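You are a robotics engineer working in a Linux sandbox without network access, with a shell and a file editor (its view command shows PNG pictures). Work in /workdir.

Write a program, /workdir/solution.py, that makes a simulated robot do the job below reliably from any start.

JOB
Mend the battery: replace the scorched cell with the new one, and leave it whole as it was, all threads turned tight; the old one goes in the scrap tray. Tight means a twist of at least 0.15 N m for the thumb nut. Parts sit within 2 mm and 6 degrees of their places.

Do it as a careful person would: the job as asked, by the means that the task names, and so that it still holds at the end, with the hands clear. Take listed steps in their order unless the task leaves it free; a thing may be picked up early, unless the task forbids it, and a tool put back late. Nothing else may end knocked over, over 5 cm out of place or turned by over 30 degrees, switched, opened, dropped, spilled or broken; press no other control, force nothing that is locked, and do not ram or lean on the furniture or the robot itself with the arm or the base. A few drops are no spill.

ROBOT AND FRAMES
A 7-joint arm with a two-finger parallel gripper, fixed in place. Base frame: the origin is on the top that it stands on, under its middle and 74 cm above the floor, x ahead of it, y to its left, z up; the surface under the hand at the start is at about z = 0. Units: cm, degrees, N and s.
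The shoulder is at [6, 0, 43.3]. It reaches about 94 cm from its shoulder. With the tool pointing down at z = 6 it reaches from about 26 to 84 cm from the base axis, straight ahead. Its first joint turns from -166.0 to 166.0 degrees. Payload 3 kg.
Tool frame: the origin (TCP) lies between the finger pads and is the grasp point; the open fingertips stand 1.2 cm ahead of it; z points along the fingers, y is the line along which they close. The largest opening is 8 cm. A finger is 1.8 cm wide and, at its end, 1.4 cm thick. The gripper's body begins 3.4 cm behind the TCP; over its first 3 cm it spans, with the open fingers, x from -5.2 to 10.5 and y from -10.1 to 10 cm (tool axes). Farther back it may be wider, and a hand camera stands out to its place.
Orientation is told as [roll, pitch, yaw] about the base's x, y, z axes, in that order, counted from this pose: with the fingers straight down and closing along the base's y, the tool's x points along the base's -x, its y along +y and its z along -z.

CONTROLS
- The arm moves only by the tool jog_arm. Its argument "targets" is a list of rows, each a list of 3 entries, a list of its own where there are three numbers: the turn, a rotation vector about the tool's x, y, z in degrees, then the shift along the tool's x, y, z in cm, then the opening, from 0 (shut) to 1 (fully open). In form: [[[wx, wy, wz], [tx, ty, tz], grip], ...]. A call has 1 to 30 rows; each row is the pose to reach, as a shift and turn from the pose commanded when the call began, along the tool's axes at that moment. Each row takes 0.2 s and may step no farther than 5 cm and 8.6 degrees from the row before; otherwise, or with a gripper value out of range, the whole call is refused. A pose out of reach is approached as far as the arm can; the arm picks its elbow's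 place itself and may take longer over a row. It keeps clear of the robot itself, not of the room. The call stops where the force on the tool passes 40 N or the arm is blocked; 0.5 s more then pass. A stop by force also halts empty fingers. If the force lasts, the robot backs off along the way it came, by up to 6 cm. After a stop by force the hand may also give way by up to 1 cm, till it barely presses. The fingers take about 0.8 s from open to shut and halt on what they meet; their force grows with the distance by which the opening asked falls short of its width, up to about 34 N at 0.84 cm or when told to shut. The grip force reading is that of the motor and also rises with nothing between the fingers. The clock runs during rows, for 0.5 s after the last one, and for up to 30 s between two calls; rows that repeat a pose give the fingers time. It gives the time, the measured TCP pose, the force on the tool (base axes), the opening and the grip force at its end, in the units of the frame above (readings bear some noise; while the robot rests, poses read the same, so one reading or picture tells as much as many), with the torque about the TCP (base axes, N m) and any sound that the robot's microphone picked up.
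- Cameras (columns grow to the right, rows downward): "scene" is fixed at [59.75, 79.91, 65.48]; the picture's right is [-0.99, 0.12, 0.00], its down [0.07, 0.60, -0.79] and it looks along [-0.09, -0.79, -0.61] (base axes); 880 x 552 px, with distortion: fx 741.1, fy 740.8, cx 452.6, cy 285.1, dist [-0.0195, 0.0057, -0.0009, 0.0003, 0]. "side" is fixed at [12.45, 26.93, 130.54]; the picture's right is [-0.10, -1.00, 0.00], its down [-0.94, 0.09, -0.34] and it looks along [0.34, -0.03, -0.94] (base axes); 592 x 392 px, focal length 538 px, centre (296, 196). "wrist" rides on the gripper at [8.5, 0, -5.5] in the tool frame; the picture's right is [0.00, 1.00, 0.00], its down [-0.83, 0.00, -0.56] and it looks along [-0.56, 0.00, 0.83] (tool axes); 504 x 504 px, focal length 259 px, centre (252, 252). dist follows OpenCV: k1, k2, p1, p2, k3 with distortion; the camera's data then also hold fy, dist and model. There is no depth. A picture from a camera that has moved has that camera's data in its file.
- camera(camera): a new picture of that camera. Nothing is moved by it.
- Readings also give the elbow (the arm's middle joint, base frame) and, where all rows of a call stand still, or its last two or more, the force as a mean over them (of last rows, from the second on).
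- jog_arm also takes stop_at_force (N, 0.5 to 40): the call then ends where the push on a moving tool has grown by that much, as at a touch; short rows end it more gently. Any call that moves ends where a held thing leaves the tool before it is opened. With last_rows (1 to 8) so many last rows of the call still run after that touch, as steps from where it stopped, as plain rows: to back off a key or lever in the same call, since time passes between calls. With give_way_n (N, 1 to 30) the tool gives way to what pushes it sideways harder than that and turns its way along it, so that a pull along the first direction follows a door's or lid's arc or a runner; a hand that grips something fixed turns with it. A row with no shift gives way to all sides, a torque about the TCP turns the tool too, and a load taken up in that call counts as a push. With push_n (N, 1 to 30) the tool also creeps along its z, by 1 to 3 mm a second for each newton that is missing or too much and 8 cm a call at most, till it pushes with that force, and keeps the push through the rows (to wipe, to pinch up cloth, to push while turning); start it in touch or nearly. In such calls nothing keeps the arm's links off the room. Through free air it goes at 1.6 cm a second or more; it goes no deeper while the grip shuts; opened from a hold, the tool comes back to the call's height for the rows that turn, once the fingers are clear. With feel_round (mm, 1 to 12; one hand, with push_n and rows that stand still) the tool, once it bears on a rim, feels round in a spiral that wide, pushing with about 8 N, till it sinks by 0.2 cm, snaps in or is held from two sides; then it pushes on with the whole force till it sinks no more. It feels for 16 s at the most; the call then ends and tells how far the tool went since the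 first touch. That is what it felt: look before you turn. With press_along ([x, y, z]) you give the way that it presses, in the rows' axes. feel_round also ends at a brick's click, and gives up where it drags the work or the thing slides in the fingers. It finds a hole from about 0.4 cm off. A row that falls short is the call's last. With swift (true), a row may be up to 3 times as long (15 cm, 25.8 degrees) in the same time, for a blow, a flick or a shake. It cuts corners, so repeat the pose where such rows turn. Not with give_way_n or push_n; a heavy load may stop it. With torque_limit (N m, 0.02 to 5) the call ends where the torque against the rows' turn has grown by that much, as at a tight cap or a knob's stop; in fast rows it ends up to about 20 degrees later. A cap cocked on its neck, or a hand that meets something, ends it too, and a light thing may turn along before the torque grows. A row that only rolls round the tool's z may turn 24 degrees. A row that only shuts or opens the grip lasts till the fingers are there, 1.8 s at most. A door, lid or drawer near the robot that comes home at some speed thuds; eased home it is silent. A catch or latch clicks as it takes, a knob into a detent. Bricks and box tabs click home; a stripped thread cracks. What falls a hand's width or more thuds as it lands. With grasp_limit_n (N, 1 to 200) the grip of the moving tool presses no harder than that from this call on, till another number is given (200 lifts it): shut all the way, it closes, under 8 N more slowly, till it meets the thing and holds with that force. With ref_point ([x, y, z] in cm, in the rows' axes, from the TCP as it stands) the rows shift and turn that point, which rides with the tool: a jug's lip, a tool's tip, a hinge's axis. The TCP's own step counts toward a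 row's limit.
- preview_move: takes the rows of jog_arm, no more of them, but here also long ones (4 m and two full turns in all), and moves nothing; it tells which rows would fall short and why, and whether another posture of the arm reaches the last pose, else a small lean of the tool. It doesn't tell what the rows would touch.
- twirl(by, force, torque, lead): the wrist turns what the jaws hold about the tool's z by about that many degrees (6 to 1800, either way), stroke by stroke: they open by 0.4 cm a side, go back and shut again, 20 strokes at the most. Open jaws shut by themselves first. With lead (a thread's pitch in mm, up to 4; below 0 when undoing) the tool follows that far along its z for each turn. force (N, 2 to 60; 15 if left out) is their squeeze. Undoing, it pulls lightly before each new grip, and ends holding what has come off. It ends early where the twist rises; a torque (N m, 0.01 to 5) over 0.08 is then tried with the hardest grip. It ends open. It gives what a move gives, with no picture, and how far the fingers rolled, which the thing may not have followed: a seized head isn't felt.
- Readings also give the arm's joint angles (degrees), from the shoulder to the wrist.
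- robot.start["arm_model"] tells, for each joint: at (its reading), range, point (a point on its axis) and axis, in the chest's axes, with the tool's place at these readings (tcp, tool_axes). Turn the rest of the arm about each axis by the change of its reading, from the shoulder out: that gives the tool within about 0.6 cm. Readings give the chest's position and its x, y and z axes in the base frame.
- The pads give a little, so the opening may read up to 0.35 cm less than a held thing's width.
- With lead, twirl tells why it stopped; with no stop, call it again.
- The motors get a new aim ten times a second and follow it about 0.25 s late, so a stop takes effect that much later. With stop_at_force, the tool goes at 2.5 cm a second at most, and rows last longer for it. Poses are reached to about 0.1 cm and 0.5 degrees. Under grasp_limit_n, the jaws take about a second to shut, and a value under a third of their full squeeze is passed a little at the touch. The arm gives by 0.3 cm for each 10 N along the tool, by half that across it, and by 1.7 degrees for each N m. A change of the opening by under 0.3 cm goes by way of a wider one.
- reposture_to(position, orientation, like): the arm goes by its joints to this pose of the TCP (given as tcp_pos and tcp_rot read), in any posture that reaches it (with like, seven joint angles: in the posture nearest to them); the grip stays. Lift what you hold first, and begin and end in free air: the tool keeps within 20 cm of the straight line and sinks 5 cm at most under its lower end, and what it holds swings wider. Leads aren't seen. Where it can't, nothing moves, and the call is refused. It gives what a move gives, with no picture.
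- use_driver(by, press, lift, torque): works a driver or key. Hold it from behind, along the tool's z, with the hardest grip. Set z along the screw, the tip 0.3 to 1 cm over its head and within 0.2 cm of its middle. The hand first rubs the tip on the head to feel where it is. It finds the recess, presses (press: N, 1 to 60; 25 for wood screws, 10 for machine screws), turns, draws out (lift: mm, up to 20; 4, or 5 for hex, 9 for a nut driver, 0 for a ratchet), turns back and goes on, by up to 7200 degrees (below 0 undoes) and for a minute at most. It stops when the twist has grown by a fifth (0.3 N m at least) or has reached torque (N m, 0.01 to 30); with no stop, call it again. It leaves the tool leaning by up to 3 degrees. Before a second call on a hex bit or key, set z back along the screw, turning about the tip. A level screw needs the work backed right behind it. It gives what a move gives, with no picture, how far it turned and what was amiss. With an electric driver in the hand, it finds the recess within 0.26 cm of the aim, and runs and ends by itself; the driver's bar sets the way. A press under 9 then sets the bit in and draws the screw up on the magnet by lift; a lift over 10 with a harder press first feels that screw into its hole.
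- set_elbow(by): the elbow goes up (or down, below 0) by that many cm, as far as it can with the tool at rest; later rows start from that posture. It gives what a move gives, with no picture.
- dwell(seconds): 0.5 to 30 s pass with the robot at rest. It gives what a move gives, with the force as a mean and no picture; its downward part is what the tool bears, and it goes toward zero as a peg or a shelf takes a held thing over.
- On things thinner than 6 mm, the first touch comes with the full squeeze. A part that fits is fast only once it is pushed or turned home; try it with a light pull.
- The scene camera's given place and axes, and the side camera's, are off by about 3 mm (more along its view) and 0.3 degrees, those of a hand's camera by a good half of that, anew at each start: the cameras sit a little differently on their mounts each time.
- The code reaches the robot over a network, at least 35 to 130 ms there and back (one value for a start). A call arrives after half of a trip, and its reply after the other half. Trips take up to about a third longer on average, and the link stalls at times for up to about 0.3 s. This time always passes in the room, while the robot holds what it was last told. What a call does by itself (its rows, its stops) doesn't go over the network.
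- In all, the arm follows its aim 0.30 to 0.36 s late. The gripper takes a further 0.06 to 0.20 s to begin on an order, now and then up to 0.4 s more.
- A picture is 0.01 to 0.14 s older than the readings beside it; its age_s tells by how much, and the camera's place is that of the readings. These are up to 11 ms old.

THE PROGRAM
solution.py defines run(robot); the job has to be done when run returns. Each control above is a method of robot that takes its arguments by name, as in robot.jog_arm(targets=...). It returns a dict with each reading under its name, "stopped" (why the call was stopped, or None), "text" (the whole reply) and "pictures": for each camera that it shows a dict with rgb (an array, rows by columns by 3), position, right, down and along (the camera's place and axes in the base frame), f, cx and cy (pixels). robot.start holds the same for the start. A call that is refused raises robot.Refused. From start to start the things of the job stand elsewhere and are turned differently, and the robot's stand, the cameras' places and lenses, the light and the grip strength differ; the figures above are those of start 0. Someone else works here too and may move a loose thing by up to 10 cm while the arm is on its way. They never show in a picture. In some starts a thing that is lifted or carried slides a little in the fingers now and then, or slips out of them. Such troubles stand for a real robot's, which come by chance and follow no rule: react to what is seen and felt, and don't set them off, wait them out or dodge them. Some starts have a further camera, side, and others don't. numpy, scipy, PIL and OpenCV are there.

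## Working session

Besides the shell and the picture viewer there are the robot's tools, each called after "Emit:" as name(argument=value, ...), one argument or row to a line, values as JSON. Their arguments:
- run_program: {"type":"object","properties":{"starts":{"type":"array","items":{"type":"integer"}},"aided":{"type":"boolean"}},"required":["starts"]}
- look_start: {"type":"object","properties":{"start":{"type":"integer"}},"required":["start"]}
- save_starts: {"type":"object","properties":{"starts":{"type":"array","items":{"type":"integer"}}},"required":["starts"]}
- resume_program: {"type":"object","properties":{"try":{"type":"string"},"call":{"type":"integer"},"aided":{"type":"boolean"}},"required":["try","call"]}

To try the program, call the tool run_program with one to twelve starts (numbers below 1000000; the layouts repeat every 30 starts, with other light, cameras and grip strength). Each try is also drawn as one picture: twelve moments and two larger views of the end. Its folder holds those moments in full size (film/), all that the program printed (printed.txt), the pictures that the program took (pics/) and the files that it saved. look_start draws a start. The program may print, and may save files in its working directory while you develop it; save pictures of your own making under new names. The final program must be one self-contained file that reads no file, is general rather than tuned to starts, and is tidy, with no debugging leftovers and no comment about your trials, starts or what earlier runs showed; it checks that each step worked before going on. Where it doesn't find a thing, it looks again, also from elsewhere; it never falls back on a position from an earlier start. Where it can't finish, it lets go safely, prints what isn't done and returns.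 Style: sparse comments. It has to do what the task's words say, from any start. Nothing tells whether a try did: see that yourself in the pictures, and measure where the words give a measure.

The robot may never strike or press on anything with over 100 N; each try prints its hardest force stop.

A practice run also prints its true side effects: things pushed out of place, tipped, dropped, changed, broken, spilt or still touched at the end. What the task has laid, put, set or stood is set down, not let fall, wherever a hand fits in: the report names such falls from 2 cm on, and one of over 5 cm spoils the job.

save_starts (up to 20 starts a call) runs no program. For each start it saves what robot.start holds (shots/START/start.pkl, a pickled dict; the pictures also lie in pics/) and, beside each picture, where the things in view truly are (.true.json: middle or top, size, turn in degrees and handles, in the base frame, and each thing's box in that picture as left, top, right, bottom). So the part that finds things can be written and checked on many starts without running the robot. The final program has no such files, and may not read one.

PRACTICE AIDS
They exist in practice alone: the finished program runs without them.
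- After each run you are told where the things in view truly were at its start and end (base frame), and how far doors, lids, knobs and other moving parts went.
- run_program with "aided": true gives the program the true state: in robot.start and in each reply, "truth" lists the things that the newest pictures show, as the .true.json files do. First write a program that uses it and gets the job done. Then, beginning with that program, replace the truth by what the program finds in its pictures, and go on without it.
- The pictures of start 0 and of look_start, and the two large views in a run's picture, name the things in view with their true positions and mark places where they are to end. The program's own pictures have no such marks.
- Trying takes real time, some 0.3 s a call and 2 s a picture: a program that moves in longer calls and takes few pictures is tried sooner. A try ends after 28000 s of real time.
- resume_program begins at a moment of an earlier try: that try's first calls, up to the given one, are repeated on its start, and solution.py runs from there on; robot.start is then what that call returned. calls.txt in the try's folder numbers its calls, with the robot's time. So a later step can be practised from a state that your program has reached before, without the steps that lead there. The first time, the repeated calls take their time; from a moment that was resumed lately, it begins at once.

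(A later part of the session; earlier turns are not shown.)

```bash
cd /workdir && ls -la && wc -l src/*.py && cat mk.sh && cat src/a_geometry.py src/b_vision.py
```

```text
total 136
drwxr-xr-x  8 agent agent  4096 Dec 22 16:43 .
drwxr-xr-x 22 root  root   4096 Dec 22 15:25 ..
-rw-r--r--  1 agent agent  1941 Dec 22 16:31 col.py
-rw-r--r--  1 agent agent  3023 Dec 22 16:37 dev.py
-rw-r--r--  1 agent agent  2730 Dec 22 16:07 explib.py
-rw-r--r--  1 agent agent  1376 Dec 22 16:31 hv.py
-rw-r--r--  1 agent agent   318 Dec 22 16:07 lg.sh
-rw-r--r--  1 agent agent   182 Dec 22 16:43 mk.sh
drwxr-xr-x  2 agent agent  4096 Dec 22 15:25 pics
drwxr-xr-x 15 agent agent  4096 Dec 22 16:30 runs
drwxr-xr-x 32 agent agent  4096 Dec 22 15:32 shots
-rw-r--r--  1 agent agent 58703 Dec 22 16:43 solution.py
drwxr-xr-x  2 agent agent  4096 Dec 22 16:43 src
drwxr-xr-x  3 agent agent  4096 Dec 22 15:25 start0
-rw-r--r--  1 agent agent   344 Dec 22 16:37 t1.py
-rw-r--r--  1 agent agent  1090 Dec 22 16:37 t2.py
-rw-r--r--  1 agent agent  1243 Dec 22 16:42 t3.py
-rw-r--r--  1 agent agent   678 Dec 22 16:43 t4.py
-rw-r--r--  1 agent agent  1169 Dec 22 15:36 util.py
drwxr-xr-x  2 agent agent  4096 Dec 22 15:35 view
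  194 src/a_geometry.py
  316 src/b_vision.py
  169 src/c_arm.py
  224 src/d_bench.py
  359 src/e_job.py
   55 src/z_dev.py
 1317 total
cd /workdir; cat src/[a-y]_*.py > solution.py; if [ "$1" != final ]; then cat src/z_dev.py >> solution.py; fi; python3 -c "import ast;ast.parse(open('/workdir/solution.py').read())"
"""Mend the battery pack: open it, swap the scorched cell for the new one, and close it tight.

Lengths are in cm and angles in degrees. A pose is a 4 x 4 matrix in the base frame.
"""
import copy
import itertools
from collections import namedtuple
from functools import lru_cache

import cv2
import numpy as np
from scipy.spatial.transform import Rotation

# ---------------------------------------------------------------- geometry

X, Y, Z = np.eye(3)
CORNERS = np.array(list(itertools.product((-1.0, 1.0), repeat=3)))
norm = np.linalg.norm


def pose(at=(0, 0, 0), turn=(0, 0, 0)):
    out = np.eye(4)
    out[:3, :3] = cv2.Rodrigues(np.radians(np.array(turn, float)))[0]
    out[:3, 3] = at
    return out


def inverse(t):
    out = np.eye(4)
    out[:3, :3] = t[:3, :3].T
    out[:3, 3] = -t[:3, :3].T @ t[:3, 3]
    return out


def apply(t, points):
    return np.asarray(points, float) @ t[:3, :3].T + t[:3, 3]


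def turn_of(t):
    return Rotation.from_matrix(t[:3, :3]).as_rotvec(degrees=True)


def moved(t, shift=(0, 0, 0), turn=(0, 0, 0)):
    """The pose shifted along the base's axes and turned about its own origin."""
    out = pose(turn=turn) @ t
    out[:3, 3] = t[:3, 3] + shift
    return out


def at_height(t, z):
    return moved(t, (z - t[2, 3]) * Z)


def angle(a, b):
    return np.degrees(np.arctan2(norm(np.cross(a, b)), np.dot(a, b)))


def swing(a, b):
    """The shortest turn from direction a to direction b."""
    axis = np.cross(a, b)
    return axis / max(norm(axis), 1e-9) * angle(a, b)


def bearing(v):
    return np.degrees(np.arctan2(v[1], v[0]))


def circle(n):
    a = np.arange(n) * 2 * np.pi / n
    return np.stack([np.cos(a), np.sin(a), 0 * a], 1)


# ---------------------------------------------------------------- shapes

Solid = namedtuple("Solid", "round at half colour")


def box(at, half, colour=None):
    return Solid(False, np.array(at, float), np.array(half, float), colour)


def rod(at, radius, half, colour=None):
    return Solid(True, np.array(at, float), np.array([radius, radius, half], float), colour)


BOARD_TOP, BOARD_HALF = 1.4, np.array([33.0, 16.5])
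STUD_X, WELL_PITCH, HOLDER_TOP = 6.22, 2.15, 3.8
TRAY_FLOOR = 1.8

SHAPES = {
    "jig": [box((0, 0, 2.02), (8.27, 2.77, 0.62), "beige")],
    "holder": [box((0, 0, 3.2), (7.42, 1.9, 0.6))] + [part for x in (-STUD_X, STUD_X) for part in (
        rod((x, 0, 7.05), 0.24, 3.25), rod((x, 0, 10.7), 0.25, 0.4, "steel"), rod((x, 0, 11.15), 0.16, 0.05, "steel"))],
    "cell": [rod((0, 0, 0), 0.91, 3.25, "green")],
    "new cell": [rod((0, 0, 0), 0.91, 3.25, "blue")],
    "old cell": [rod((0, 0, 0), 0.91, 3.25, "burnt")],
    "plate": [box((0, 0, 0), (6.83, 1.2, 0.03), "green"), box((0, 0, 0.6), (1.4, 0.8, 0.57), "pale"),
              box((0, 0, -0.08), (6.7, 1.1, 0.05))],
    "cover": [box((0, 0, 0), (7.42, 1.89, 3.25), "beige")],
    "nut": [rod((0, 0, 0.235), 1.145, 0.475, "gold"), rod((0, 0, -0.475), 0.6, 0.235, "gold")],
    "ring": [rod((0, 0, 0), 1.45, 0.7, "beige")],
    "tray": [box((0, 0, -1.1), (5.7, 3.95, 0.2), "red")]
    + [box((0, s * 4.1, 0), (5.7, 0.15, 1.3), "red") for s in (-1, 1)]
    + [box((s * 5.85, 0, 0), (0.15, 3.95, 1.3), "red") for s in (-1, 1)],
}
HOLES = {
    "nut": [((0, 0, s * 0.71), 0.27) for s in (-1, 1)],
    "plate": [((s * STUD_X, 0, 0.03), 0.33) for s in (-1, 1)],
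    "cover": [((s * STUD_X, 0, 3.25), 0.33) for s in (-1, 1)],
}


def hand_shape(opening):
    fingers = [box((0, s * (opening / 2 + y), z), half) for s in (-1, 1) for y, z, half in (
        (0.7, 0.1, (0.92, 0.7, 1.1)), (1.15, -1.6, (1.05, 0.85, 0.7)), (1.45, -3.0, (1.1, 1.35, 0.8)))]
    return fingers + [box((0, 0, -7), (2.3, 10.3, 3.6)), box((-4, 0, -6.3), (1.4, 1.8, 2.4)),
                      box((9.2, 0, -6.6), (2.0, 1.5, 2.1)), box((5, 0, -8.3), (3, 0.8, 1.4)),
                      box((0, 0, -17), (4.8, 4.8, 6.5)), box((0, -6, -13.5), (4.5, 3.5, 2.5))]


def hull_points(solid):
    if solid.round:
        return solid.at + np.vstack([circle(16) + Z, circle(16) - Z]) * solid.half
    return solid.at + CORNERS * solid.half


@lru_cache(None)
def skin(kind):
    """Points about half a centimetre apart all over a shape."""
    out = []
    for s in SHAPES[kind]:
        steps = [np.linspace(-1, 1, int(h / 0.28) + 2) for h in s.half]
        if s.round:
            grid = np.vstack([circle(12) + z * Z for z in steps[2]] + [Z, -Z])
        else:
            grid = np.stack(np.meshgrid(*steps), -1).reshape(-1, 3)
            grid = grid[abs(grid).max(1) > 0.999]
        out.append(s.at + grid * s.half)
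    return np.vstack(out)


class Thing:
    def __init__(self, kind, place, solids=None):
        self.kind, self.pose = kind, place
        self.solids = SHAPES[kind] if solids is None else solids

    @property
    def at(self):
        return self.pose[:3, 3]

    def posed(self, place):
        return Thing(self.kind, place, self.solids)

    def corners(self):
        return apply(self.pose, np.vstack([hull_points(s) for s in self.solids]))

    def points(self):
        return apply(self.pose, skin(self.kind))

    def bottom(self):
        return self.corners()[:, 2].min()

    def distance(self, points):
        """How far the nearest of the points is from the thing; negative inside it."""
        local = apply(inverse(self.pose), points)
        least = np.inf
        for s in self.solids:
            d = abs(local - s.at)
            if s.round:
                d = np.stack([np.hypot(d[:, 0], d[:, 1]), d[:, 2]], 1) - s.half[1:]
            else:
                d = d - s.half
            least = (norm(np.maximum(d, 0), axis=1) + np.minimum(d.max(1), 0)).min(initial=least)
        return least

    def hides(self, eye, points, margin):
        back = inverse(self.pose)
        eye = apply(back, eye)
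        ray = apply(back, points) - eye
        ray[abs(ray) < 1e-9] = 1e-9
        hidden = np.zeros(len(ray), bool)
        for s in self.solids:
            o, half = eye - s.at, s.half + margin
            a, b = (-half - o) / ray, (half - o) / ray
            enter, leave = np.minimum(a, b).max(1), np.maximum(a, b).min(1)
            if s.round:
                q = (ray[:, :2] ** 2).sum(1)
                mid = -(ray[:, :2] @ o[:2]) / q
                root = np.sqrt(np.maximum(mid ** 2 - (o[:2] @ o[:2] - half[0] ** 2) / q, 0))
                enter, leave = np.maximum(enter, mid - root), np.minimum(leave, mid + root)
            hidden |= (enter < leave) & (enter < 1) & (leave > 0)
        return hidden


# ---------------------------------------------------------------- vision

# Tests on log(red / green), log(blue / green) and log brightness, all relative to white.
COLOURS = {
    "gold": lambda r, b, v: (b < -0.42) & (r > 0.06) & (r < 0.42),
    "red": lambda r, b, v: (r > 0.5) & (b > -0.33),
    "blue": lambda r, b, v: (r < -0.2) & (b > 0.15),
    "green": lambda r, b, v: (r < -0.27) & (b < -0.1),
    "beige": lambda r, b, v: (b > -0.2) & (r > -0.3) & (r < 0.14) & ((r - b > 0.04) | (b < -0.035)) & (v > -1.1),
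    "steel": lambda r, b, v: (abs(r) < 0.15) & (b > -0.02) & (v > -0.6),
    "pale": lambda r, b, v: (r > -0.15) & (v > -0.9),
    "burnt": lambda r, b, v: ((b < -0.2) & (v < -0.55) | (v < -1.4) & (b < 0.03)) & (r < 0.6),
}
BOARD_TINT = np.array([-0.04, 0.04, -0.25])
NEAR = 0.5


class Picture:
    """A camera's picture with its geometry; `screens` are the parts of the robot that may be in the way."""

    def __init__(self, data, screens=()):
        self.rgb = np.asarray(data["rgb"], np.float32)
        self.size = np.array(self.rgb.shape[1::-1])
        self.given = pose(data["position"])
        axes = np.column_stack([data["right"], data["down"], data["along"]])
        self.given[:3, :3] = Rotation.from_matrix(axes).as_matrix()
        self.pose = self.given
        self.focal = np.array([data["f"], data.get("fy", data["f"])])
        self.centre = np.array([data["cx"], data["cy"]]) - 0.5
        self.dist = data.get("dist")
        self.screens = list(screens)
        log = np.log(cv2.GaussianBlur(self.rgb, (0, 0), 0.7) + 6)
        self.tint = np.stack([log[..., 0] - log[..., 1], log[..., 2] - log[..., 1], log[..., 1]], -1)
        some = self.tint[::4, ::4][self.rgb[::4, ::4].min(2) < 250]
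        self.white = np.median(some[some[:, 2] >= np.median(some[:, 2])], 0)
        self.masks = {}

    @property
    def eye(self):
        return self.pose[:3, 3]

    def mask(self, colour):
        if colour not in self.masks:
            self.masks[colour] = COLOURS[colour](*np.moveaxis(self.tint - self.white, -1, 0)).astype(np.float32)
        return self.masks[colour]

    def balance(self, board_points, things):
        """Takes white from the bare board."""
        points = board_points[self.shows(board_points, things, 0.5)]
        if len(points) > 40:
            self.white = np.median(sample(self.tint, self.project(points)[None])[0], 0) - BOARD_TINT
            self.masks = {}

    def pixels(self, local):
        x, y = (local[..., i] / np.maximum(local[..., 2], NEAR) for i in (0, 1))
        if self.dist is not None:
            k1, k2, p1, p2, k3 = self.dist
            r = np.minimum(x * x + y * y, 2)
            gain = 1 + r * (k1 + r * (k2 + r * k3))
            x, y = (x * gain + 2 * p1 * x * y + p2 * (r + 2 * x * x),
                    y * gain + 2 * p2 * x * y + p1 * (r + 2 * y * y))
        return np.stack([x, y], -1) * self.focal + self.centre

    def project(self, points):
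        return self.pixels(apply(inverse(self.pose), points))

    def ray(self, pixel):
        local = np.append((pixel - self.centre) / self.focal, 1)
        for _ in range(3):
            local[:2] += (pixel - self.pixels(local)) / self.focal
        return self.pose[:3, :3] @ local / norm(local)

    def on_level(self, pixel, z):
        ray = self.ray(pixel)
        return self.eye + ray * (z - self.eye[2]) / min(ray[2], -0.02)

    def scale(self, point):
        """Pixels per cm at a point."""
        return self.focal[0] / max(apply(inverse(self.pose), point)[2], NEAR)

    def shows(self, points, things, margin):
        local = apply(inverse(self.pose), points)
        px = self.pixels(local)
        seen = (local[:, 2] > NEAR) & (px > 3).all(1) & (px < self.size - 4).all(1)
        for thing in self.screens + list(things):
            seen &= ~thing.hides(self.eye, points, margin)
        return seen

    def outlines(self, thing, colour=None):
        to_camera = inverse(self.pose) @ thing.pose
        out = []
        for solid in thing.solids:
            if colour in (None, solid.colour):
                local = apply(to_camera, hull_points(solid))
                front, behind = local[local[:, 2] > NEAR], local[local[:, 2] <= NEAR]
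                if len(front):
                    cuts = [front + (b - front) * ((NEAR - front[:, 2:]) / (b[2] - front[:, 2:])) for b in behind]
                    px = self.pixels(np.vstack([front] + cuts))
                    out.append(cv2.convexHull(px.astype(np.float32))[:, 0])
        return out

    def covered(self, things, grow=0):
        area = np.zeros(self.rgb.shape[:2], np.uint8)
        for thing in things:
            fill(area, self.outlines(thing))
        return cv2.dilate(area, np.ones((2 * grow + 1,) * 2, np.uint8)) > 0


def fill(area, outlines, origin=0):
    for outline in outlines:
        cv2.fillConvexPoly(area, np.round((outline - origin) * 16).astype(np.int32), 1, shift=4)


def sample(image, px):
    px = px.astype(np.float32)
    return cv2.remap(image, px[..., 0], px[..., 1], cv2.INTER_LINEAR, borderMode=cv2.BORDER_REPLICATE)


def model_edges(thing, eye, step):
    """Yields the edges that face an eye, in the thing's frame: points, tangents, outline flags, solid."""
    for s in thing.solids:
        o = eye - s.at
        if s.colour is None:
            continue
        if s.round:
            radius, half = s.half[1:]
            ring = circle(max(12, int(6.3 * radius / step)))
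            side = ring @ o > radius
            for end in (-1, 1):
                cap = end * o[2] > half
                keep = side | cap
                yield (s.at + ring * radius + end * half * Z)[keep], np.cross(Z, ring)[keep], (side != cap)[keep], s
            if np.hypot(*o[:2]) > 1.5 * radius:
                along = np.arange(-half + step, half - step / 2, step)[:, None] * Z
                for sign in (-1, 1):
                    a = np.arctan2(o[1], o[0]) + sign * np.arccos(radius / np.hypot(*o[:2]))
                    yield s.at + radius * (np.cos(a) * X + np.sin(a) * Y) + along, Z, True, s
            continue
        for i, a, b in itertools.product(range(3), (-1, 1), (-1, 1)):
            j, k = (i + 1) % 3, (i + 2) % 3
            faces = int(a * o[j] > s.half[j]) + int(b * o[k] > s.half[k])
            if faces == 1 or faces == 2 and s.half.min() > 0.3:
                axis = np.eye(3)[i]
                points = np.arange(-s.half[i] + step, s.half[i] - step / 2, step)[:, None] * axis
                points[:, j], points[:, k] = a * s.half[j], b * s.half[k]
                yield s.at + points, axis, faces == 1, s
    for at, radius in HOLES.get(thing.kind, ()):
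        if radius > step and (eye[2] - at[2]) * np.sign(at[2]) > 0.45 * norm(eye - at):
            ring = circle(int(12 * radius / step))
            yield at + ring * radius, np.cross(Z, ring), False, None


Matches = namedtuple("Matches", "points normals offsets weights")


def match_edges(picture, thing, others, span):
    """For points on the thing's edges, the likeliest picture edge within `span` pixels across each."""
    eye = apply(inverse(thing.pose), picture.eye)
    steps = np.arange(-span - 3, span + 3.1, 0.5)
    found = [Matches(np.zeros((0, 3)), np.zeros((0, 2)), np.zeros(0), np.zeros(0))]
    for local, tangents, outline, solid in model_edges(thing, eye, 2.5 * norm(eye) / picture.focal[0]):
        points = apply(thing.pose, local)
        seen = picture.shows(points, others, -0.03) & ~thing.hides(picture.eye, points, -0.03)
        for screen in picture.screens:
            seen &= ~screen.hides(picture.eye, points, 0.1)
        if not seen.any():
            continue
        px = picture.project(points[seen])
        normals = (picture.project(apply(thing.pose, local + 0.01 * tangents)[seen]) - px)[:, ::-1] * (1, -1)
        normals /= np.maximum(norm(normals, axis=1, keepdims=True), 1e-9)
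        if solid:
            inward = picture.project(apply(thing.pose, 0.98 * local[seen] + 0.02 * solid.at)) - px
            normals *= np.where((inward * normals).sum(1) > 0, -1, 1)[:, None]
        lines = px[:, None] + normals[:, None] * steps[:, None]
        profile = sample(picture.rgb, lines)
        slope = norm(profile[:, 7:-3] - profile[:, 3:-7], axis=2)
        left, mid, right = slope[:, :-2], slope[:, 1:-1], slope[:, 2:]
        merit = np.sqrt(mid) * (mid >= left) * (mid >= right)
        if solid:
            inside = sample(picture.mask(solid.colour), lines)
            border = 0.15 + 0.85 * np.clip(inside[:, 1:-11] - 0.6 * inside[:, 12:], 0, 1)
            merit *= np.where(np.broadcast_to(outline, seen.shape)[seen, None], border, 0.7)
        rows, best = np.arange(len(px)), (merit * np.exp(-0.5 * (steps[6:-6] / span) ** 2)).argmax(1)
        left, mid, right = left[rows, best], mid[rows, best], right[rows, best]
        offset = steps[6:-6][best] + np.clip(0.25 * (right - left) / np.maximum(2 * mid - left - right, 1e-3), -1, 1)
        weights = np.clip(merit[rows, best] / 4 - 0.3, 0, 1)
        found.append(Matches(local[seen], normals, (px * normals).sum(1) + offset, weights))
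    return Matches(*(np.concatenate(column) for column in zip(*found)))


def fit_edges(pictures, build, spread, others=(), spans=(7, 4, 2.5, 2)):
    """Fits the numbers x, expected within `spread` of zero, for which build(x) = (things, camera error)
    puts the things' edges on those of the pictures. Returns x and the share of edge points that agree."""
    spread = np.array(spread, float)
    x = np.zeros(len(spread))

    def misses(x, matches):
        things, error = build(x)
        out = []
        for picture, i, m in matches:
            px = picture.pixels(apply(inverse(picture.pose @ error) @ things[i].pose, m.points))
            out.append((px * m.normals).sum(1) - m.offsets)
        return np.concatenate(out)

    for span in spans:
        things, error = build(x)
        matches = []
        for picture in pictures:
            view = copy.copy(picture)
            view.pose = picture.pose @ error
            for i, thing in enumerate(things):
                rest = things[:i] + things[i + 1:] + list(others)
                matches.append((picture, i, match_edges(view, thing, rest, span)))
        weights = np.concatenate([m.weights for _, _, m in matches])
        if len(weights) < 8:
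            return x, 0.0
        miss = misses(x, matches)
        slopes = np.column_stack([(misses(x + d, matches) - miss) / 1e-3 for d in np.eye(len(x)) * 1e-3])
        for _ in range(5):
            w = 0.5 * weights / (1 + (miss / (0.25 * span)) ** 2)
            x = x - np.linalg.solve(slopes.T * w @ slopes + np.diag(spread ** -2),
                                    slopes.T @ (w * miss) + x / spread ** 2)
            miss = misses(x, matches)
    return x, np.mean((abs(miss) < 1.2) & (weights > 0.1))


class Evidence:
    """What some pictures say for and against a kind of thing being at a pose, by its colour."""

    def __init__(self, kind, pictures, others):
        self.kind, self.pictures = kind, pictures
        self.colour = SHAPES[kind][0].colour
        alike = [t for t in others if t.kind in LOOK_ALIKE[self.colour]]
        self.votes = []
        for picture in pictures:
            mask = picture.mask(self.colour) > 0
            votes = np.where(mask, 1, np.where(picture.covered(list(others) + picture.screens), 0, -1))
            vague = picture.screens if self.colour in ("beige", "burnt") else []
            votes[picture.covered(alike + vague, 3)] = 0
            self.votes.append(votes.astype(np.int8))

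    def count(self, place):
        """The areas, in square cm, that are for and against the pose, per picture."""
        thing = Thing(self.kind, place)
        out = np.zeros((len(self.pictures), 2))
        for row, picture, votes in zip(out, self.pictures, self.votes):
            outlines = picture.outlines(thing, self.colour)
            if outlines:
                px = np.vstack(outlines)
                lo, hi = (np.clip(v, 0, picture.size).astype(int) for v in (px.min(0), px.max(0) + 2))
                part = votes[lo[1]:hi[1], lo[0]:hi[0]]
                if part.size:
                    area = np.zeros(part.shape, np.uint8)
                    fill(area, outlines, lo)
                    part = part[area > 0]
                    row[:] = np.count_nonzero(part > 0), np.count_nonzero(part < 0)
                    row *= (1.3 * (picture.eye[2] - 4) / picture.focal[0]) ** 2
        return out

    def score(self, place):
        return (self.count(place) @ (1, -0.8)).sum()

    def share(self, place):
        pro, contra = self.count(place).sum(0)
        return pro / (pro + contra + 0.1)

    def blobs(self, z, least):
        """Patches of the colour of at least so many square cm: (area, place on level z, picture, pixel)."""
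        out = []
        for picture, votes in zip(self.pictures, self.votes):
            clean = cv2.morphologyEx((votes > 0).astype(np.uint8), cv2.MORPH_OPEN, np.ones((3, 3), np.uint8))
            _, _, stats, centres = cv2.connectedComponentsWithStats(clean)
            for pixels, centre in zip(stats[1:, cv2.CC_STAT_AREA], centres[1:]):
                at = picture.on_level(centre, z)
                area = pixels / picture.scale(at) ** 2
                if area > least and pixels > 20 and picture.ray(centre)[2] < -0.3:
                    out.append((area, at, picture, centre))
        return sorted(out, key=lambda blob: -blob[0])

    def climb(self, place, moves, rounds=4):
        """Improves a pose by trying the moves, each a (shift, turn), both ways and ever smaller."""
        best = self.score(place)
        for size in 0.5 ** np.arange(rounds):
            for _ in range(8):
                before = best
                for (shift, turn), sign in itertools.product(moves, (size, -size)):
                    trial = moved(place, sign * shift, sign * turn)
                    score = self.score(trial)
                    if score > best:
                        best, place = score, trial
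                if best == before:
                    break
        return best, place


LOOK_ALIKE = {
    "gold": ("nut", "old cell", "leaflet"),
    "red": ("leaflet",),
    "blue": ("leaflet",),
    "green": ("cell", "old cell", "cover", "plate", "leaflet"),
    "beige": ("jig", "ring", "cover", "plate", "cell", "old cell", "new cell", "nut", "tray", "holder", "leaflet"),
    "burnt": ("holder", "cell", "plate", "nut", "ring", "jig", "cover", "leaflet"),
}
ON_LEVEL = [(0.8 * X, 0 * Z), (0.8 * Y, 0 * Z), (0 * Z, 10 * Z)]
ANY_WAY = ON_LEVEL + [(0.8 * Z, 0 * Z), (0 * Z, 10 * X), (0 * Z, 10 * Y)]


def refine(thing, pictures, others, spread, frame=np.eye(3), spans=(7, 4, 2.5, 2)):
    """Fits a thing's pose by its edges; `spread` bounds three shifts and three turns along `frame`."""
    def place(x):
        return moved(thing.pose, frame @ x[:3], frame @ x[3:])

    x, quality = fit_edges(pictures, lambda x: ([thing.posed(place(x))], np.eye(4)), spread, others, spans)
    return place(x), quality
```

```bash
cd /workdir && cat src/c_arm.py src/d_bench.py
```

```text
# ---------------------------------------------------------------- arm

DOWN = pose(turn=180 * Y)
SHOULDER = np.array([6.0, 0.0, 43.3])
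FULL_OPENING = 8.0
YAW_RANGE = 150


class Failure(Exception):
    """The job cannot go on."""


class Setback(Exception):
    """A step did not work and may be tried again."""


def tool_pose(at, yaw, lean=(0, 0, 0)):
    return pose(at, lean) @ pose(turn=yaw * Z) @ DOWN


def middle_yaw(at):
    return bearing(at - SHOULDER) + 45


def yaw_and_lean(tool):
    lean = swing(-Z, tool[:3, 2])
    yaw, middle = bearing(-(pose(turn=-lean) @ tool)[:3, 0]), middle_yaw(tool[:3, 3])
    return middle + (yaw - middle + 180) % 360 - 180, lean


def blend(a, b, shares):
    """Tool poses between two others, turning the way that the last joint allows."""
    (yaw_a, lean_a), (yaw_b, lean_b) = yaw_and_lean(a), yaw_and_lean(b)
    return [tool_pose((a + (b - a) * s)[:3, 3], yaw_a + (yaw_b - yaw_a) * s, lean_a + (lean_b - lean_a) * s)
            for s in shares]


def span_between(a, b):
    (yaw_a, lean_a), (yaw_b, lean_b) = yaw_and_lean(a), yaw_and_lean(b)
    return norm(b[:3, 3] - a[:3, 3]), abs(yaw_b - yaw_a) + norm(lean_b - lean_a)


def wrist_reach(tool):
    axis = tool[:3, 2]
    flange = tool[:3, 3] - 20.7 * axis - SHOULDER
    return np.hypot(norm(np.cross(flange, axis)) - 8.8, flange @ axis)


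def within_reach(at, near=34.0, far=76.0):
    out = (at - SHOULDER) * (1, 1, 0)
    return at + out * (np.clip(norm(out), near, far) / norm(out) - 1)


class Arm:
    def __init__(self, robot):
        self.robot, self.state = robot, robot.start
        self.model = {key: np.array(value, float) for key, value in robot.start["arm_model"].items()}
        self.chest = pose(robot.start["chest position"])
        self.aim = self.tool
        self.grip = min(1.0, self.opening / FULL_OPENING)
        self.held_width = None

    @property
    def tool(self):
        out = pose(self.state["tcp_pos"])
        out[:3, :3] = Rotation.from_euler("xyz", self.state["tcp_rot"], degrees=True).as_matrix()
        return out @ DOWN

    @property
    def opening(self):
        return self.state["opening"]

    @property
    def joints(self):
        return np.array(self.state["joint angles"])

    def chain(self, joints):
        t, points, axes = self.chest, [], []
        for point, axis, turn in zip(self.model["point"], self.model["axis"], joints - self.model["at"]):
            points.append(apply(t, point))
            axes.append(t[:3, :3] @ axis)
            t = t @ pose(point, axis * turn) @ pose(-point)
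        tool = pose(self.model["tcp"])
        tool[:3, :3] = self.model["tool_axes"].T
        return np.array(points), np.array(axes), t @ tool

    def posture(self, tool):
        """Joint angles for a tool pose with the elbow up, or None."""
        if not 21.3 < wrist_reach(tool) < 70.8:
            return None
        heading = bearing(tool[:3, 3] - SHOULDER)
        joints = np.array([heading, 25, 0, 120, 0, 35, heading - yaw_and_lean(tool)[0]])
        low, high = (self.model["range"] + (3, -3)).T
        ease = np.array([1, 1, 0.1, 1, 0.5, 1, 1])
        for _ in range(40):
            points, axes, now = self.chain(joints)
            miss = np.r_[tool[:3, 3] - now[:3, 3], 30 * np.radians(turn_of(tool @ inverse(now)))]
            if norm(miss) < 0.1:
                return joints
            slopes = np.hstack([np.cross(axes, now[:3, 3] - points), 30 * axes]).T
            step = np.degrees(ease * (slopes.T @ np.linalg.solve(slopes * ease @ slopes.T + np.eye(6), miss)))
            joints = np.clip(joints + step * min(1, 20 / abs(step).max()), low, high)
        return None

    def links(self):
        points, _, tool = self.chain(self.joints)
        ends = [SHOULDER * (1, 1, 0), points[1], points[3], points[5], points[6] + 14 * -tool[:3, 2], points[6]]
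        return [Thing("arm", pose((a + b) / 2, swing(Z, b - a)), [rod((0, 0, 0), 7, norm(b - a) / 2 + extra)])
                for a, b, extra in zip(ends, ends[1:], (5, 5, 5, 5, 2))]

    def call(self, control, **arguments):
        self.state = getattr(self.robot, control)(**arguments)
        if control != "dwell" and (control != "jog_arm" or self.state["stopped"] or "out of reach" in self.state["text"]):
            self.aim = self.tool
        if self.held_width and (self.opening < self.held_width - 0.45 or "left" in (self.state["stopped"] or "")):
            self.held_width = None
            raise Setback("it slipped out of the fingers")
        return self.state

    def follow(self, path, **options):
        """Runs through the poses; says whether it got to the last one."""
        for first in range(0, len(path), 21):
            part = path[first:first + 21]
            steps = [inverse(self.aim) @ t for t in part]
            self.aim = part[-1]
            self.call("jog_arm", targets=[[turn_of(t).tolist(), t[:3, 3].tolist(), self.grip] for t in steps], **options)
            if self.aim is not part[-1]:
                return False
        return True

    def move(self, tool):
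        far, turn = span_between(self.aim, tool)
        rows = int(max(far / (2.5 if self.held_width else 4), turn / 8)) + 1
        shares = [0.25 / rows] + [(i + 0.85) / rows for i in range(rows)] + [1, 1]
        if not self.follow(blend(self.aim, tool, shares)):
            far, turn = span_between(self.tool, tool)
            if self.state["stopped"] or far > 0.4 or turn > 2:
                raise Setback("the arm did not get to its place")

    def creep(self, tool, force, step=0.5):
        """Moves slowly till it feels a touch; says whether it went all the way without one."""
        far, turn = span_between(self.aim, tool)
        rows = int(max(far / step, turn / 4)) + 1
        return self.follow(blend(self.aim, tool, np.arange(1, rows + 1) / rows), stop_at_force=force)

    def settle(self, tool, point=(0, 0, 0)):
        """Moves to a pose and trims it till the point, given in the tool's axes, is where it should be."""
        self.move(tool)
        for _ in range(5):
            shift, turn = apply(tool, point) - apply(self.tool, point), turn_of(tool @ inverse(self.tool))
            if norm(shift[:2]) < 0.045 and abs(shift[2]) < 0.09 and abs(turn).max() < 0.45:
                return
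            self.aim = moved(self.aim, -0.45 * shift, -0.3 * turn)
            self.follow([tool, tool])

    def jaws(self, opening, **options):
        self.grip, self.held_width = min(1.0, opening / FULL_OPENING), None
        self.follow([self.aim], **options)

    def picture(self, camera):
        return self.wrap(camera, self.robot.camera(camera=camera))

    def wrap(self, camera, reply):
        hand = hand_shape(self.opening)
        if camera == "wrist":
            return Picture(reply["pictures"][camera], [Thing("hand", self.tool, hand[:7])])
        return Picture(reply["pictures"][camera], [Thing("hand", self.tool, hand)] + self.links())


# ---------------------------------------------------------------- what is where

SEAT = {"nut": 11.01, "cover": 7.05, "plate": 8.44, "new cell": 5.05, "old cell": 5.05, "cell": 5.05}
LEAST_PATCH = {"nut": 0.8, "cover": 12, "plate": 2.5, "new cell": 1.2, "old cell": 2.5, "ring": 2, "tray": 12}
ROUND = ("nut", "new cell", "old cell", "ring")
UPRIGHT, LYING, INVERTED = 0 * X, 90 * Y, 180 * X
RESTS = {
    "nut": [UPRIGHT, INVERTED, LYING],
    "cover": [UPRIGHT, 90 * X, INVERTED, LYING],
    "plate": [UPRIGHT, INVERTED, 110 * X],
    "new cell": [UPRIGHT, LYING],
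    "old cell": [UPRIGHT, LYING],
    "tray": [UPRIGHT],
}
FLAT = (0.5, 0.5, 0.001, 0.001, 0.001, 4)
BOARD_POINTS = np.array([(x, y, BOARD_TOP) for x in np.arange(-30, 31, 1.5) for y in np.arange(-15, 16, 1.5)])
OVER_ALL, OVER_PACK = 33.0, 14.5


def resting(thing, level=BOARD_TOP):
    return moved(thing.pose, (level - thing.bottom()) * Z)


class Bench:
    """The things on the work board, as far as the cameras tell."""

    def __init__(self, arm):
        self.arm = arm
        self.fixed_cameras = [name for name in arm.robot.start["pictures"] if name != "wrist"]
        self.errors, self.whites = {}, {}
        self.things, self.loose, self.lost = [], [], []
        self.frame = self.leaflet = self.held = None

    def others(self, *left_out):
        return [t for t in self.things if t not in left_out and t not in self.lost]

    def evidence(self, thing, pictures):
        return Evidence(thing.kind, pictures, self.others(thing) + [self.leaflet])

    def spot(self, x, y, z):
        return apply(self.frame, (x, y, z))

    def on_board(self, points, margin=0.0):
        return (abs(apply(inverse(self.frame), points)[..., :2]) < BOARD_HALF - margin).all(-1)

    def look(self, camera="wrist"):
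        picture = self.arm.picture(camera)
        picture.pose = picture.given @ self.errors.get(camera, np.eye(4))
        if self.frame is not None:
            picture.balance(apply(self.frame, BOARD_POINTS), self.things)
            picture.white[:2] = self.whites.setdefault(camera, picture.white[:2])
        return picture

    def look_from(self, at, yaw):
        self.travel(tool_pose(within_reach(at), yaw))
        return self.look()

    def look_on(self):
        return [self.look(camera) for camera in self.fixed_cameras]

    # -- clearance

    def gap(self, thing, left_out=()):
        points = np.vstack([t.points() for t in self.others(self.held, *left_out)])
        return thing.distance(points[norm(points - thing.at, axis=1) < 19])

    def hand_fits(self, tool, opening, target=None, margin=0.4):
        hand = Thing("hand", tool, hand_shape(opening))
        body = Thing("hand", tool, hand.solids[6:])
        corners = hand.corners()
        floor = BOARD_TOP * self.on_board(corners, -1.0)
        return ((corners[:, 2] - floor).min() > 0.08 and body.bottom() > BOARD_TOP + 0.6
                and self.leaflet.distance(corners) > 1 and self.gap(hand, [target]) > margin
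                and self.gap(body, [target]) > margin + 0.2)

    def travel(self, tool):
        """Goes up as far as needed, across, and down to the pose."""
        arm = self.arm
        level = max(arm.aim[2, 3], tool[2, 3])
        if self.frame is not None:
            far, turn = span_between(arm.aim, tool)
            way = blend(arm.aim, tool, np.linspace(0, 1, int(far / 1.5 + turn / 8) + 2))
            while level < 24 and not all(self.passes(at_height(t, level)) for t in way):
                level += 1
        for target in (at_height(arm.aim, level), at_height(tool, level), tool):
            far, turn = span_between(arm.aim, target)
            if far > 0.02 or turn > 0.1:
                arm.move(target)

    def passes(self, tool):
        if self.held:
            load = self.held.posed(tool @ self.in_hand)
            if load.bottom() < BOARD_TOP + 0.6 or self.gap(load) < 1.0:
                return False
        return self.hand_fits(tool, self.arm.opening, margin=1.2)

    # -- the first look

    def sight_pack(self, pictures):
        """The pose of a beige box with a gold nut on either end, standing on the grey board."""
        nuts, covers = Evidence("nut", pictures, []), Evidence("cover", pictures, [])
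        blobs = [blob for blob in nuts.blobs(SEAT["nut"] + 0.3, 1.8) if blob[0] < 9]
        best, found = 0.72, None
        for (_, a, picture, _), (_, b, other, _) in itertools.combinations(blobs, 2):
            if picture is not other or abs(norm(a - b) - 2 * STUD_X) > 0.9:
                continue
            middle = (a + b) / 2 * (1, 1, 0)
            along = (a - b) * np.sign(np.cos(np.radians(bearing(a - b) - middle_yaw(middle))))
            frame = pose(middle, bearing(along) * Z)
            around = apply(frame, BOARD_POINTS)
            around = around[picture.shows(around, [], 0)]
            if len(around) > 100:
                tint = sample(picture.tint, picture.project(around)[None])[0, :, :2]
                plain = np.mean(norm(tint - np.median(tint, 0), axis=1) < 0.05)
                merit = min(plain + 0.1, covers.share(frame @ pose(SEAT["cover"] * Z)))
                if merit > best:
                    best, found = merit, frame
        return found

    def find_pack(self):
        arm = self.arm
        arm.jaws(FULL_OPENING)
        arm.move(at_height(arm.aim, max(OVER_ALL, arm.aim[2, 3])))
        for heading in (None, 20, -25, 65, -70, 110):
            if heading is not None:
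                self.travel(tool_pose(apply(pose(SHOULDER, heading * Z), (42, 0, -3)), heading))
            frame = self.sight_pack(self.look_on() + [self.look()])
            if frame is not None:
                frame = self.sight_pack([self.look_from(apply(frame, (-5, 0, OVER_ALL)), bearing(frame[:3, 0]))])
            if frame is not None:
                return frame
        raise Failure("the battery was not found")

    def lay_out(self, frame):
        self.frame, self.yaw = frame, bearing(frame[:3, 0])
        self.jig, self.holder = Thing("jig", frame), Thing("holder", frame)
        self.cover = Thing("cover", frame @ pose(SEAT["cover"] * Z))
        self.nuts = [Thing("nut", frame @ pose((x, 0, SEAT["nut"]))) for x in (-STUD_X, STUD_X)]
        self.things = [self.jig, self.holder, self.cover] + self.nuts
        # The leaflet leans back from the board's long edge and faces the scene camera.
        self.front = np.sign(apply(inverse(frame), self.arm.robot.start["pictures"]["scene"]["position"])[1])
        self.leaflet = Thing("leaflet", frame @ pose(-17.8 * self.front * Y, 26 * self.front * X),
                             [box((0, -3 * self.front, 16), (28, 3, 16))])
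        return self.things

    def survey(self):
        """Finds everything, and the cameras' errors on their mounts, from views all round the pack."""
        rough = self.find_pack()
        self.lay_out(rough)
        views = [self.look()]
        for x, y, z, turn in ((0, 0, 16, 0), (0, -3, 15, -90), (0, 0, 27, -90), (0, 0, 27, 90), (0, 3, 15, 90),
                              (0, 0, 16, 155), (8, 0, 14.5, 0), (13, 0, 24, 0)):
            views.append(self.look_from(self.spot(x, y, z), self.yaw + turn))

        def build(x):
            return self.lay_out(rough @ pose((x[0], x[1], 0), x[2] * Z)), pose(x[3:6], x[6:])

        x, quality = fit_edges(views, build, [1, 1, 3] + [0.25] * 6, spans=(14, 9, 5, 2.5, 2))
        if quality < 0.55:
            raise Failure("the battery does not look as it should")
        _, self.errors["wrist"] = build(x)
        for view in views:
            view.pose = view.given @ self.errors["wrist"]
        self.travel(tool_pose(within_reach(self.spot(-12, 8 * self.front, 28)), self.yaw))
        views.append(self.look())
        for camera, view in zip(self.fixed_cameras, self.look_on()):
            x, _ = fit_edges([view], lambda x: (self.things, pose(turn=x)), [0.5] * 3, spans=(10, 6, 3, 2))
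            self.errors[camera] = pose(turn=x)
            view.pose = view.given @ self.errors[camera]
            views.append(view)
        self.tray, self.new_cell = Thing("tray", self.frame), Thing("new cell", self.frame)
        for thing in (self.tray, self.new_cell):
            self.things.append(thing)
            self.loose.append(thing)
            self.lost.append(thing)
        self.recheck(views)
        for thing in list(self.lost):
            self.search(thing)
        for _ in range(4):
            ring = Thing("ring", self.frame)
            if not self.spot_upright(ring, self.evidence(ring, views)):
                break
            self.things.append(ring)

    # -- keeping track

    def spot_upright(self, thing, evidence, to_beat=0.0):
        """Moves the thing to where the pictures show it standing on the board, if they do."""
        height = BOARD_TOP + (thing.solids[0].half[2] if thing.kind != "tray" else 1.3)
        tried, found = [], False
        for _, at, _, _ in evidence.blobs(height, LEAST_PATCH[thing.kind]):
            if len(tried) == 4 or not self.on_board(at, -2) or any(norm(at - t) < 1.5 for t in tried):
                continue
            tried.append(at)
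            seeds = [resting(thing.posed(pose(at, (bearing(thing.pose[:3, 0]) + turn) * Z)))
                     for turn in ((0,) if thing.kind in ROUND else range(-80, 90, 20))]
            score, place = evidence.climb(max(seeds, key=evidence.score), ON_LEVEL[:2 if thing.kind in ROUND else 3])
            if score > to_beat + LEAST_PATCH[thing.kind] and evidence.share(place) > 0.65:
                to_beat, thing.pose, found = score, place, True
        return found

    def recheck(self, pictures):
        """Follows loose things that are no longer where they were; says whether any were."""
        changed = False
        for thing in self.loose:
            if thing is self.held:
                continue
            evidence = self.evidence(thing, pictures)
            pro, contra = (0, 0) if thing in self.lost else evidence.count(thing.pose).sum(0)
            if pro > 3 * contra + LEAST_PATCH[thing.kind]:
                continue
            if thing in (self.tray, self.new_cell) and thing.pose[2, 2] > 0.99 and self.spot_upright(
                    thing, evidence, max(0, pro - 0.8 * contra)):
                self.lost = [t for t in self.lost if t is not thing]
                changed = True
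            elif contra > pro + 2 * LEAST_PATCH[thing.kind]:
                self.lost.append(thing)
                changed = True
        return changed

    def search(self, thing):
        raise Failure(f"the {thing.kind} was not found")
```

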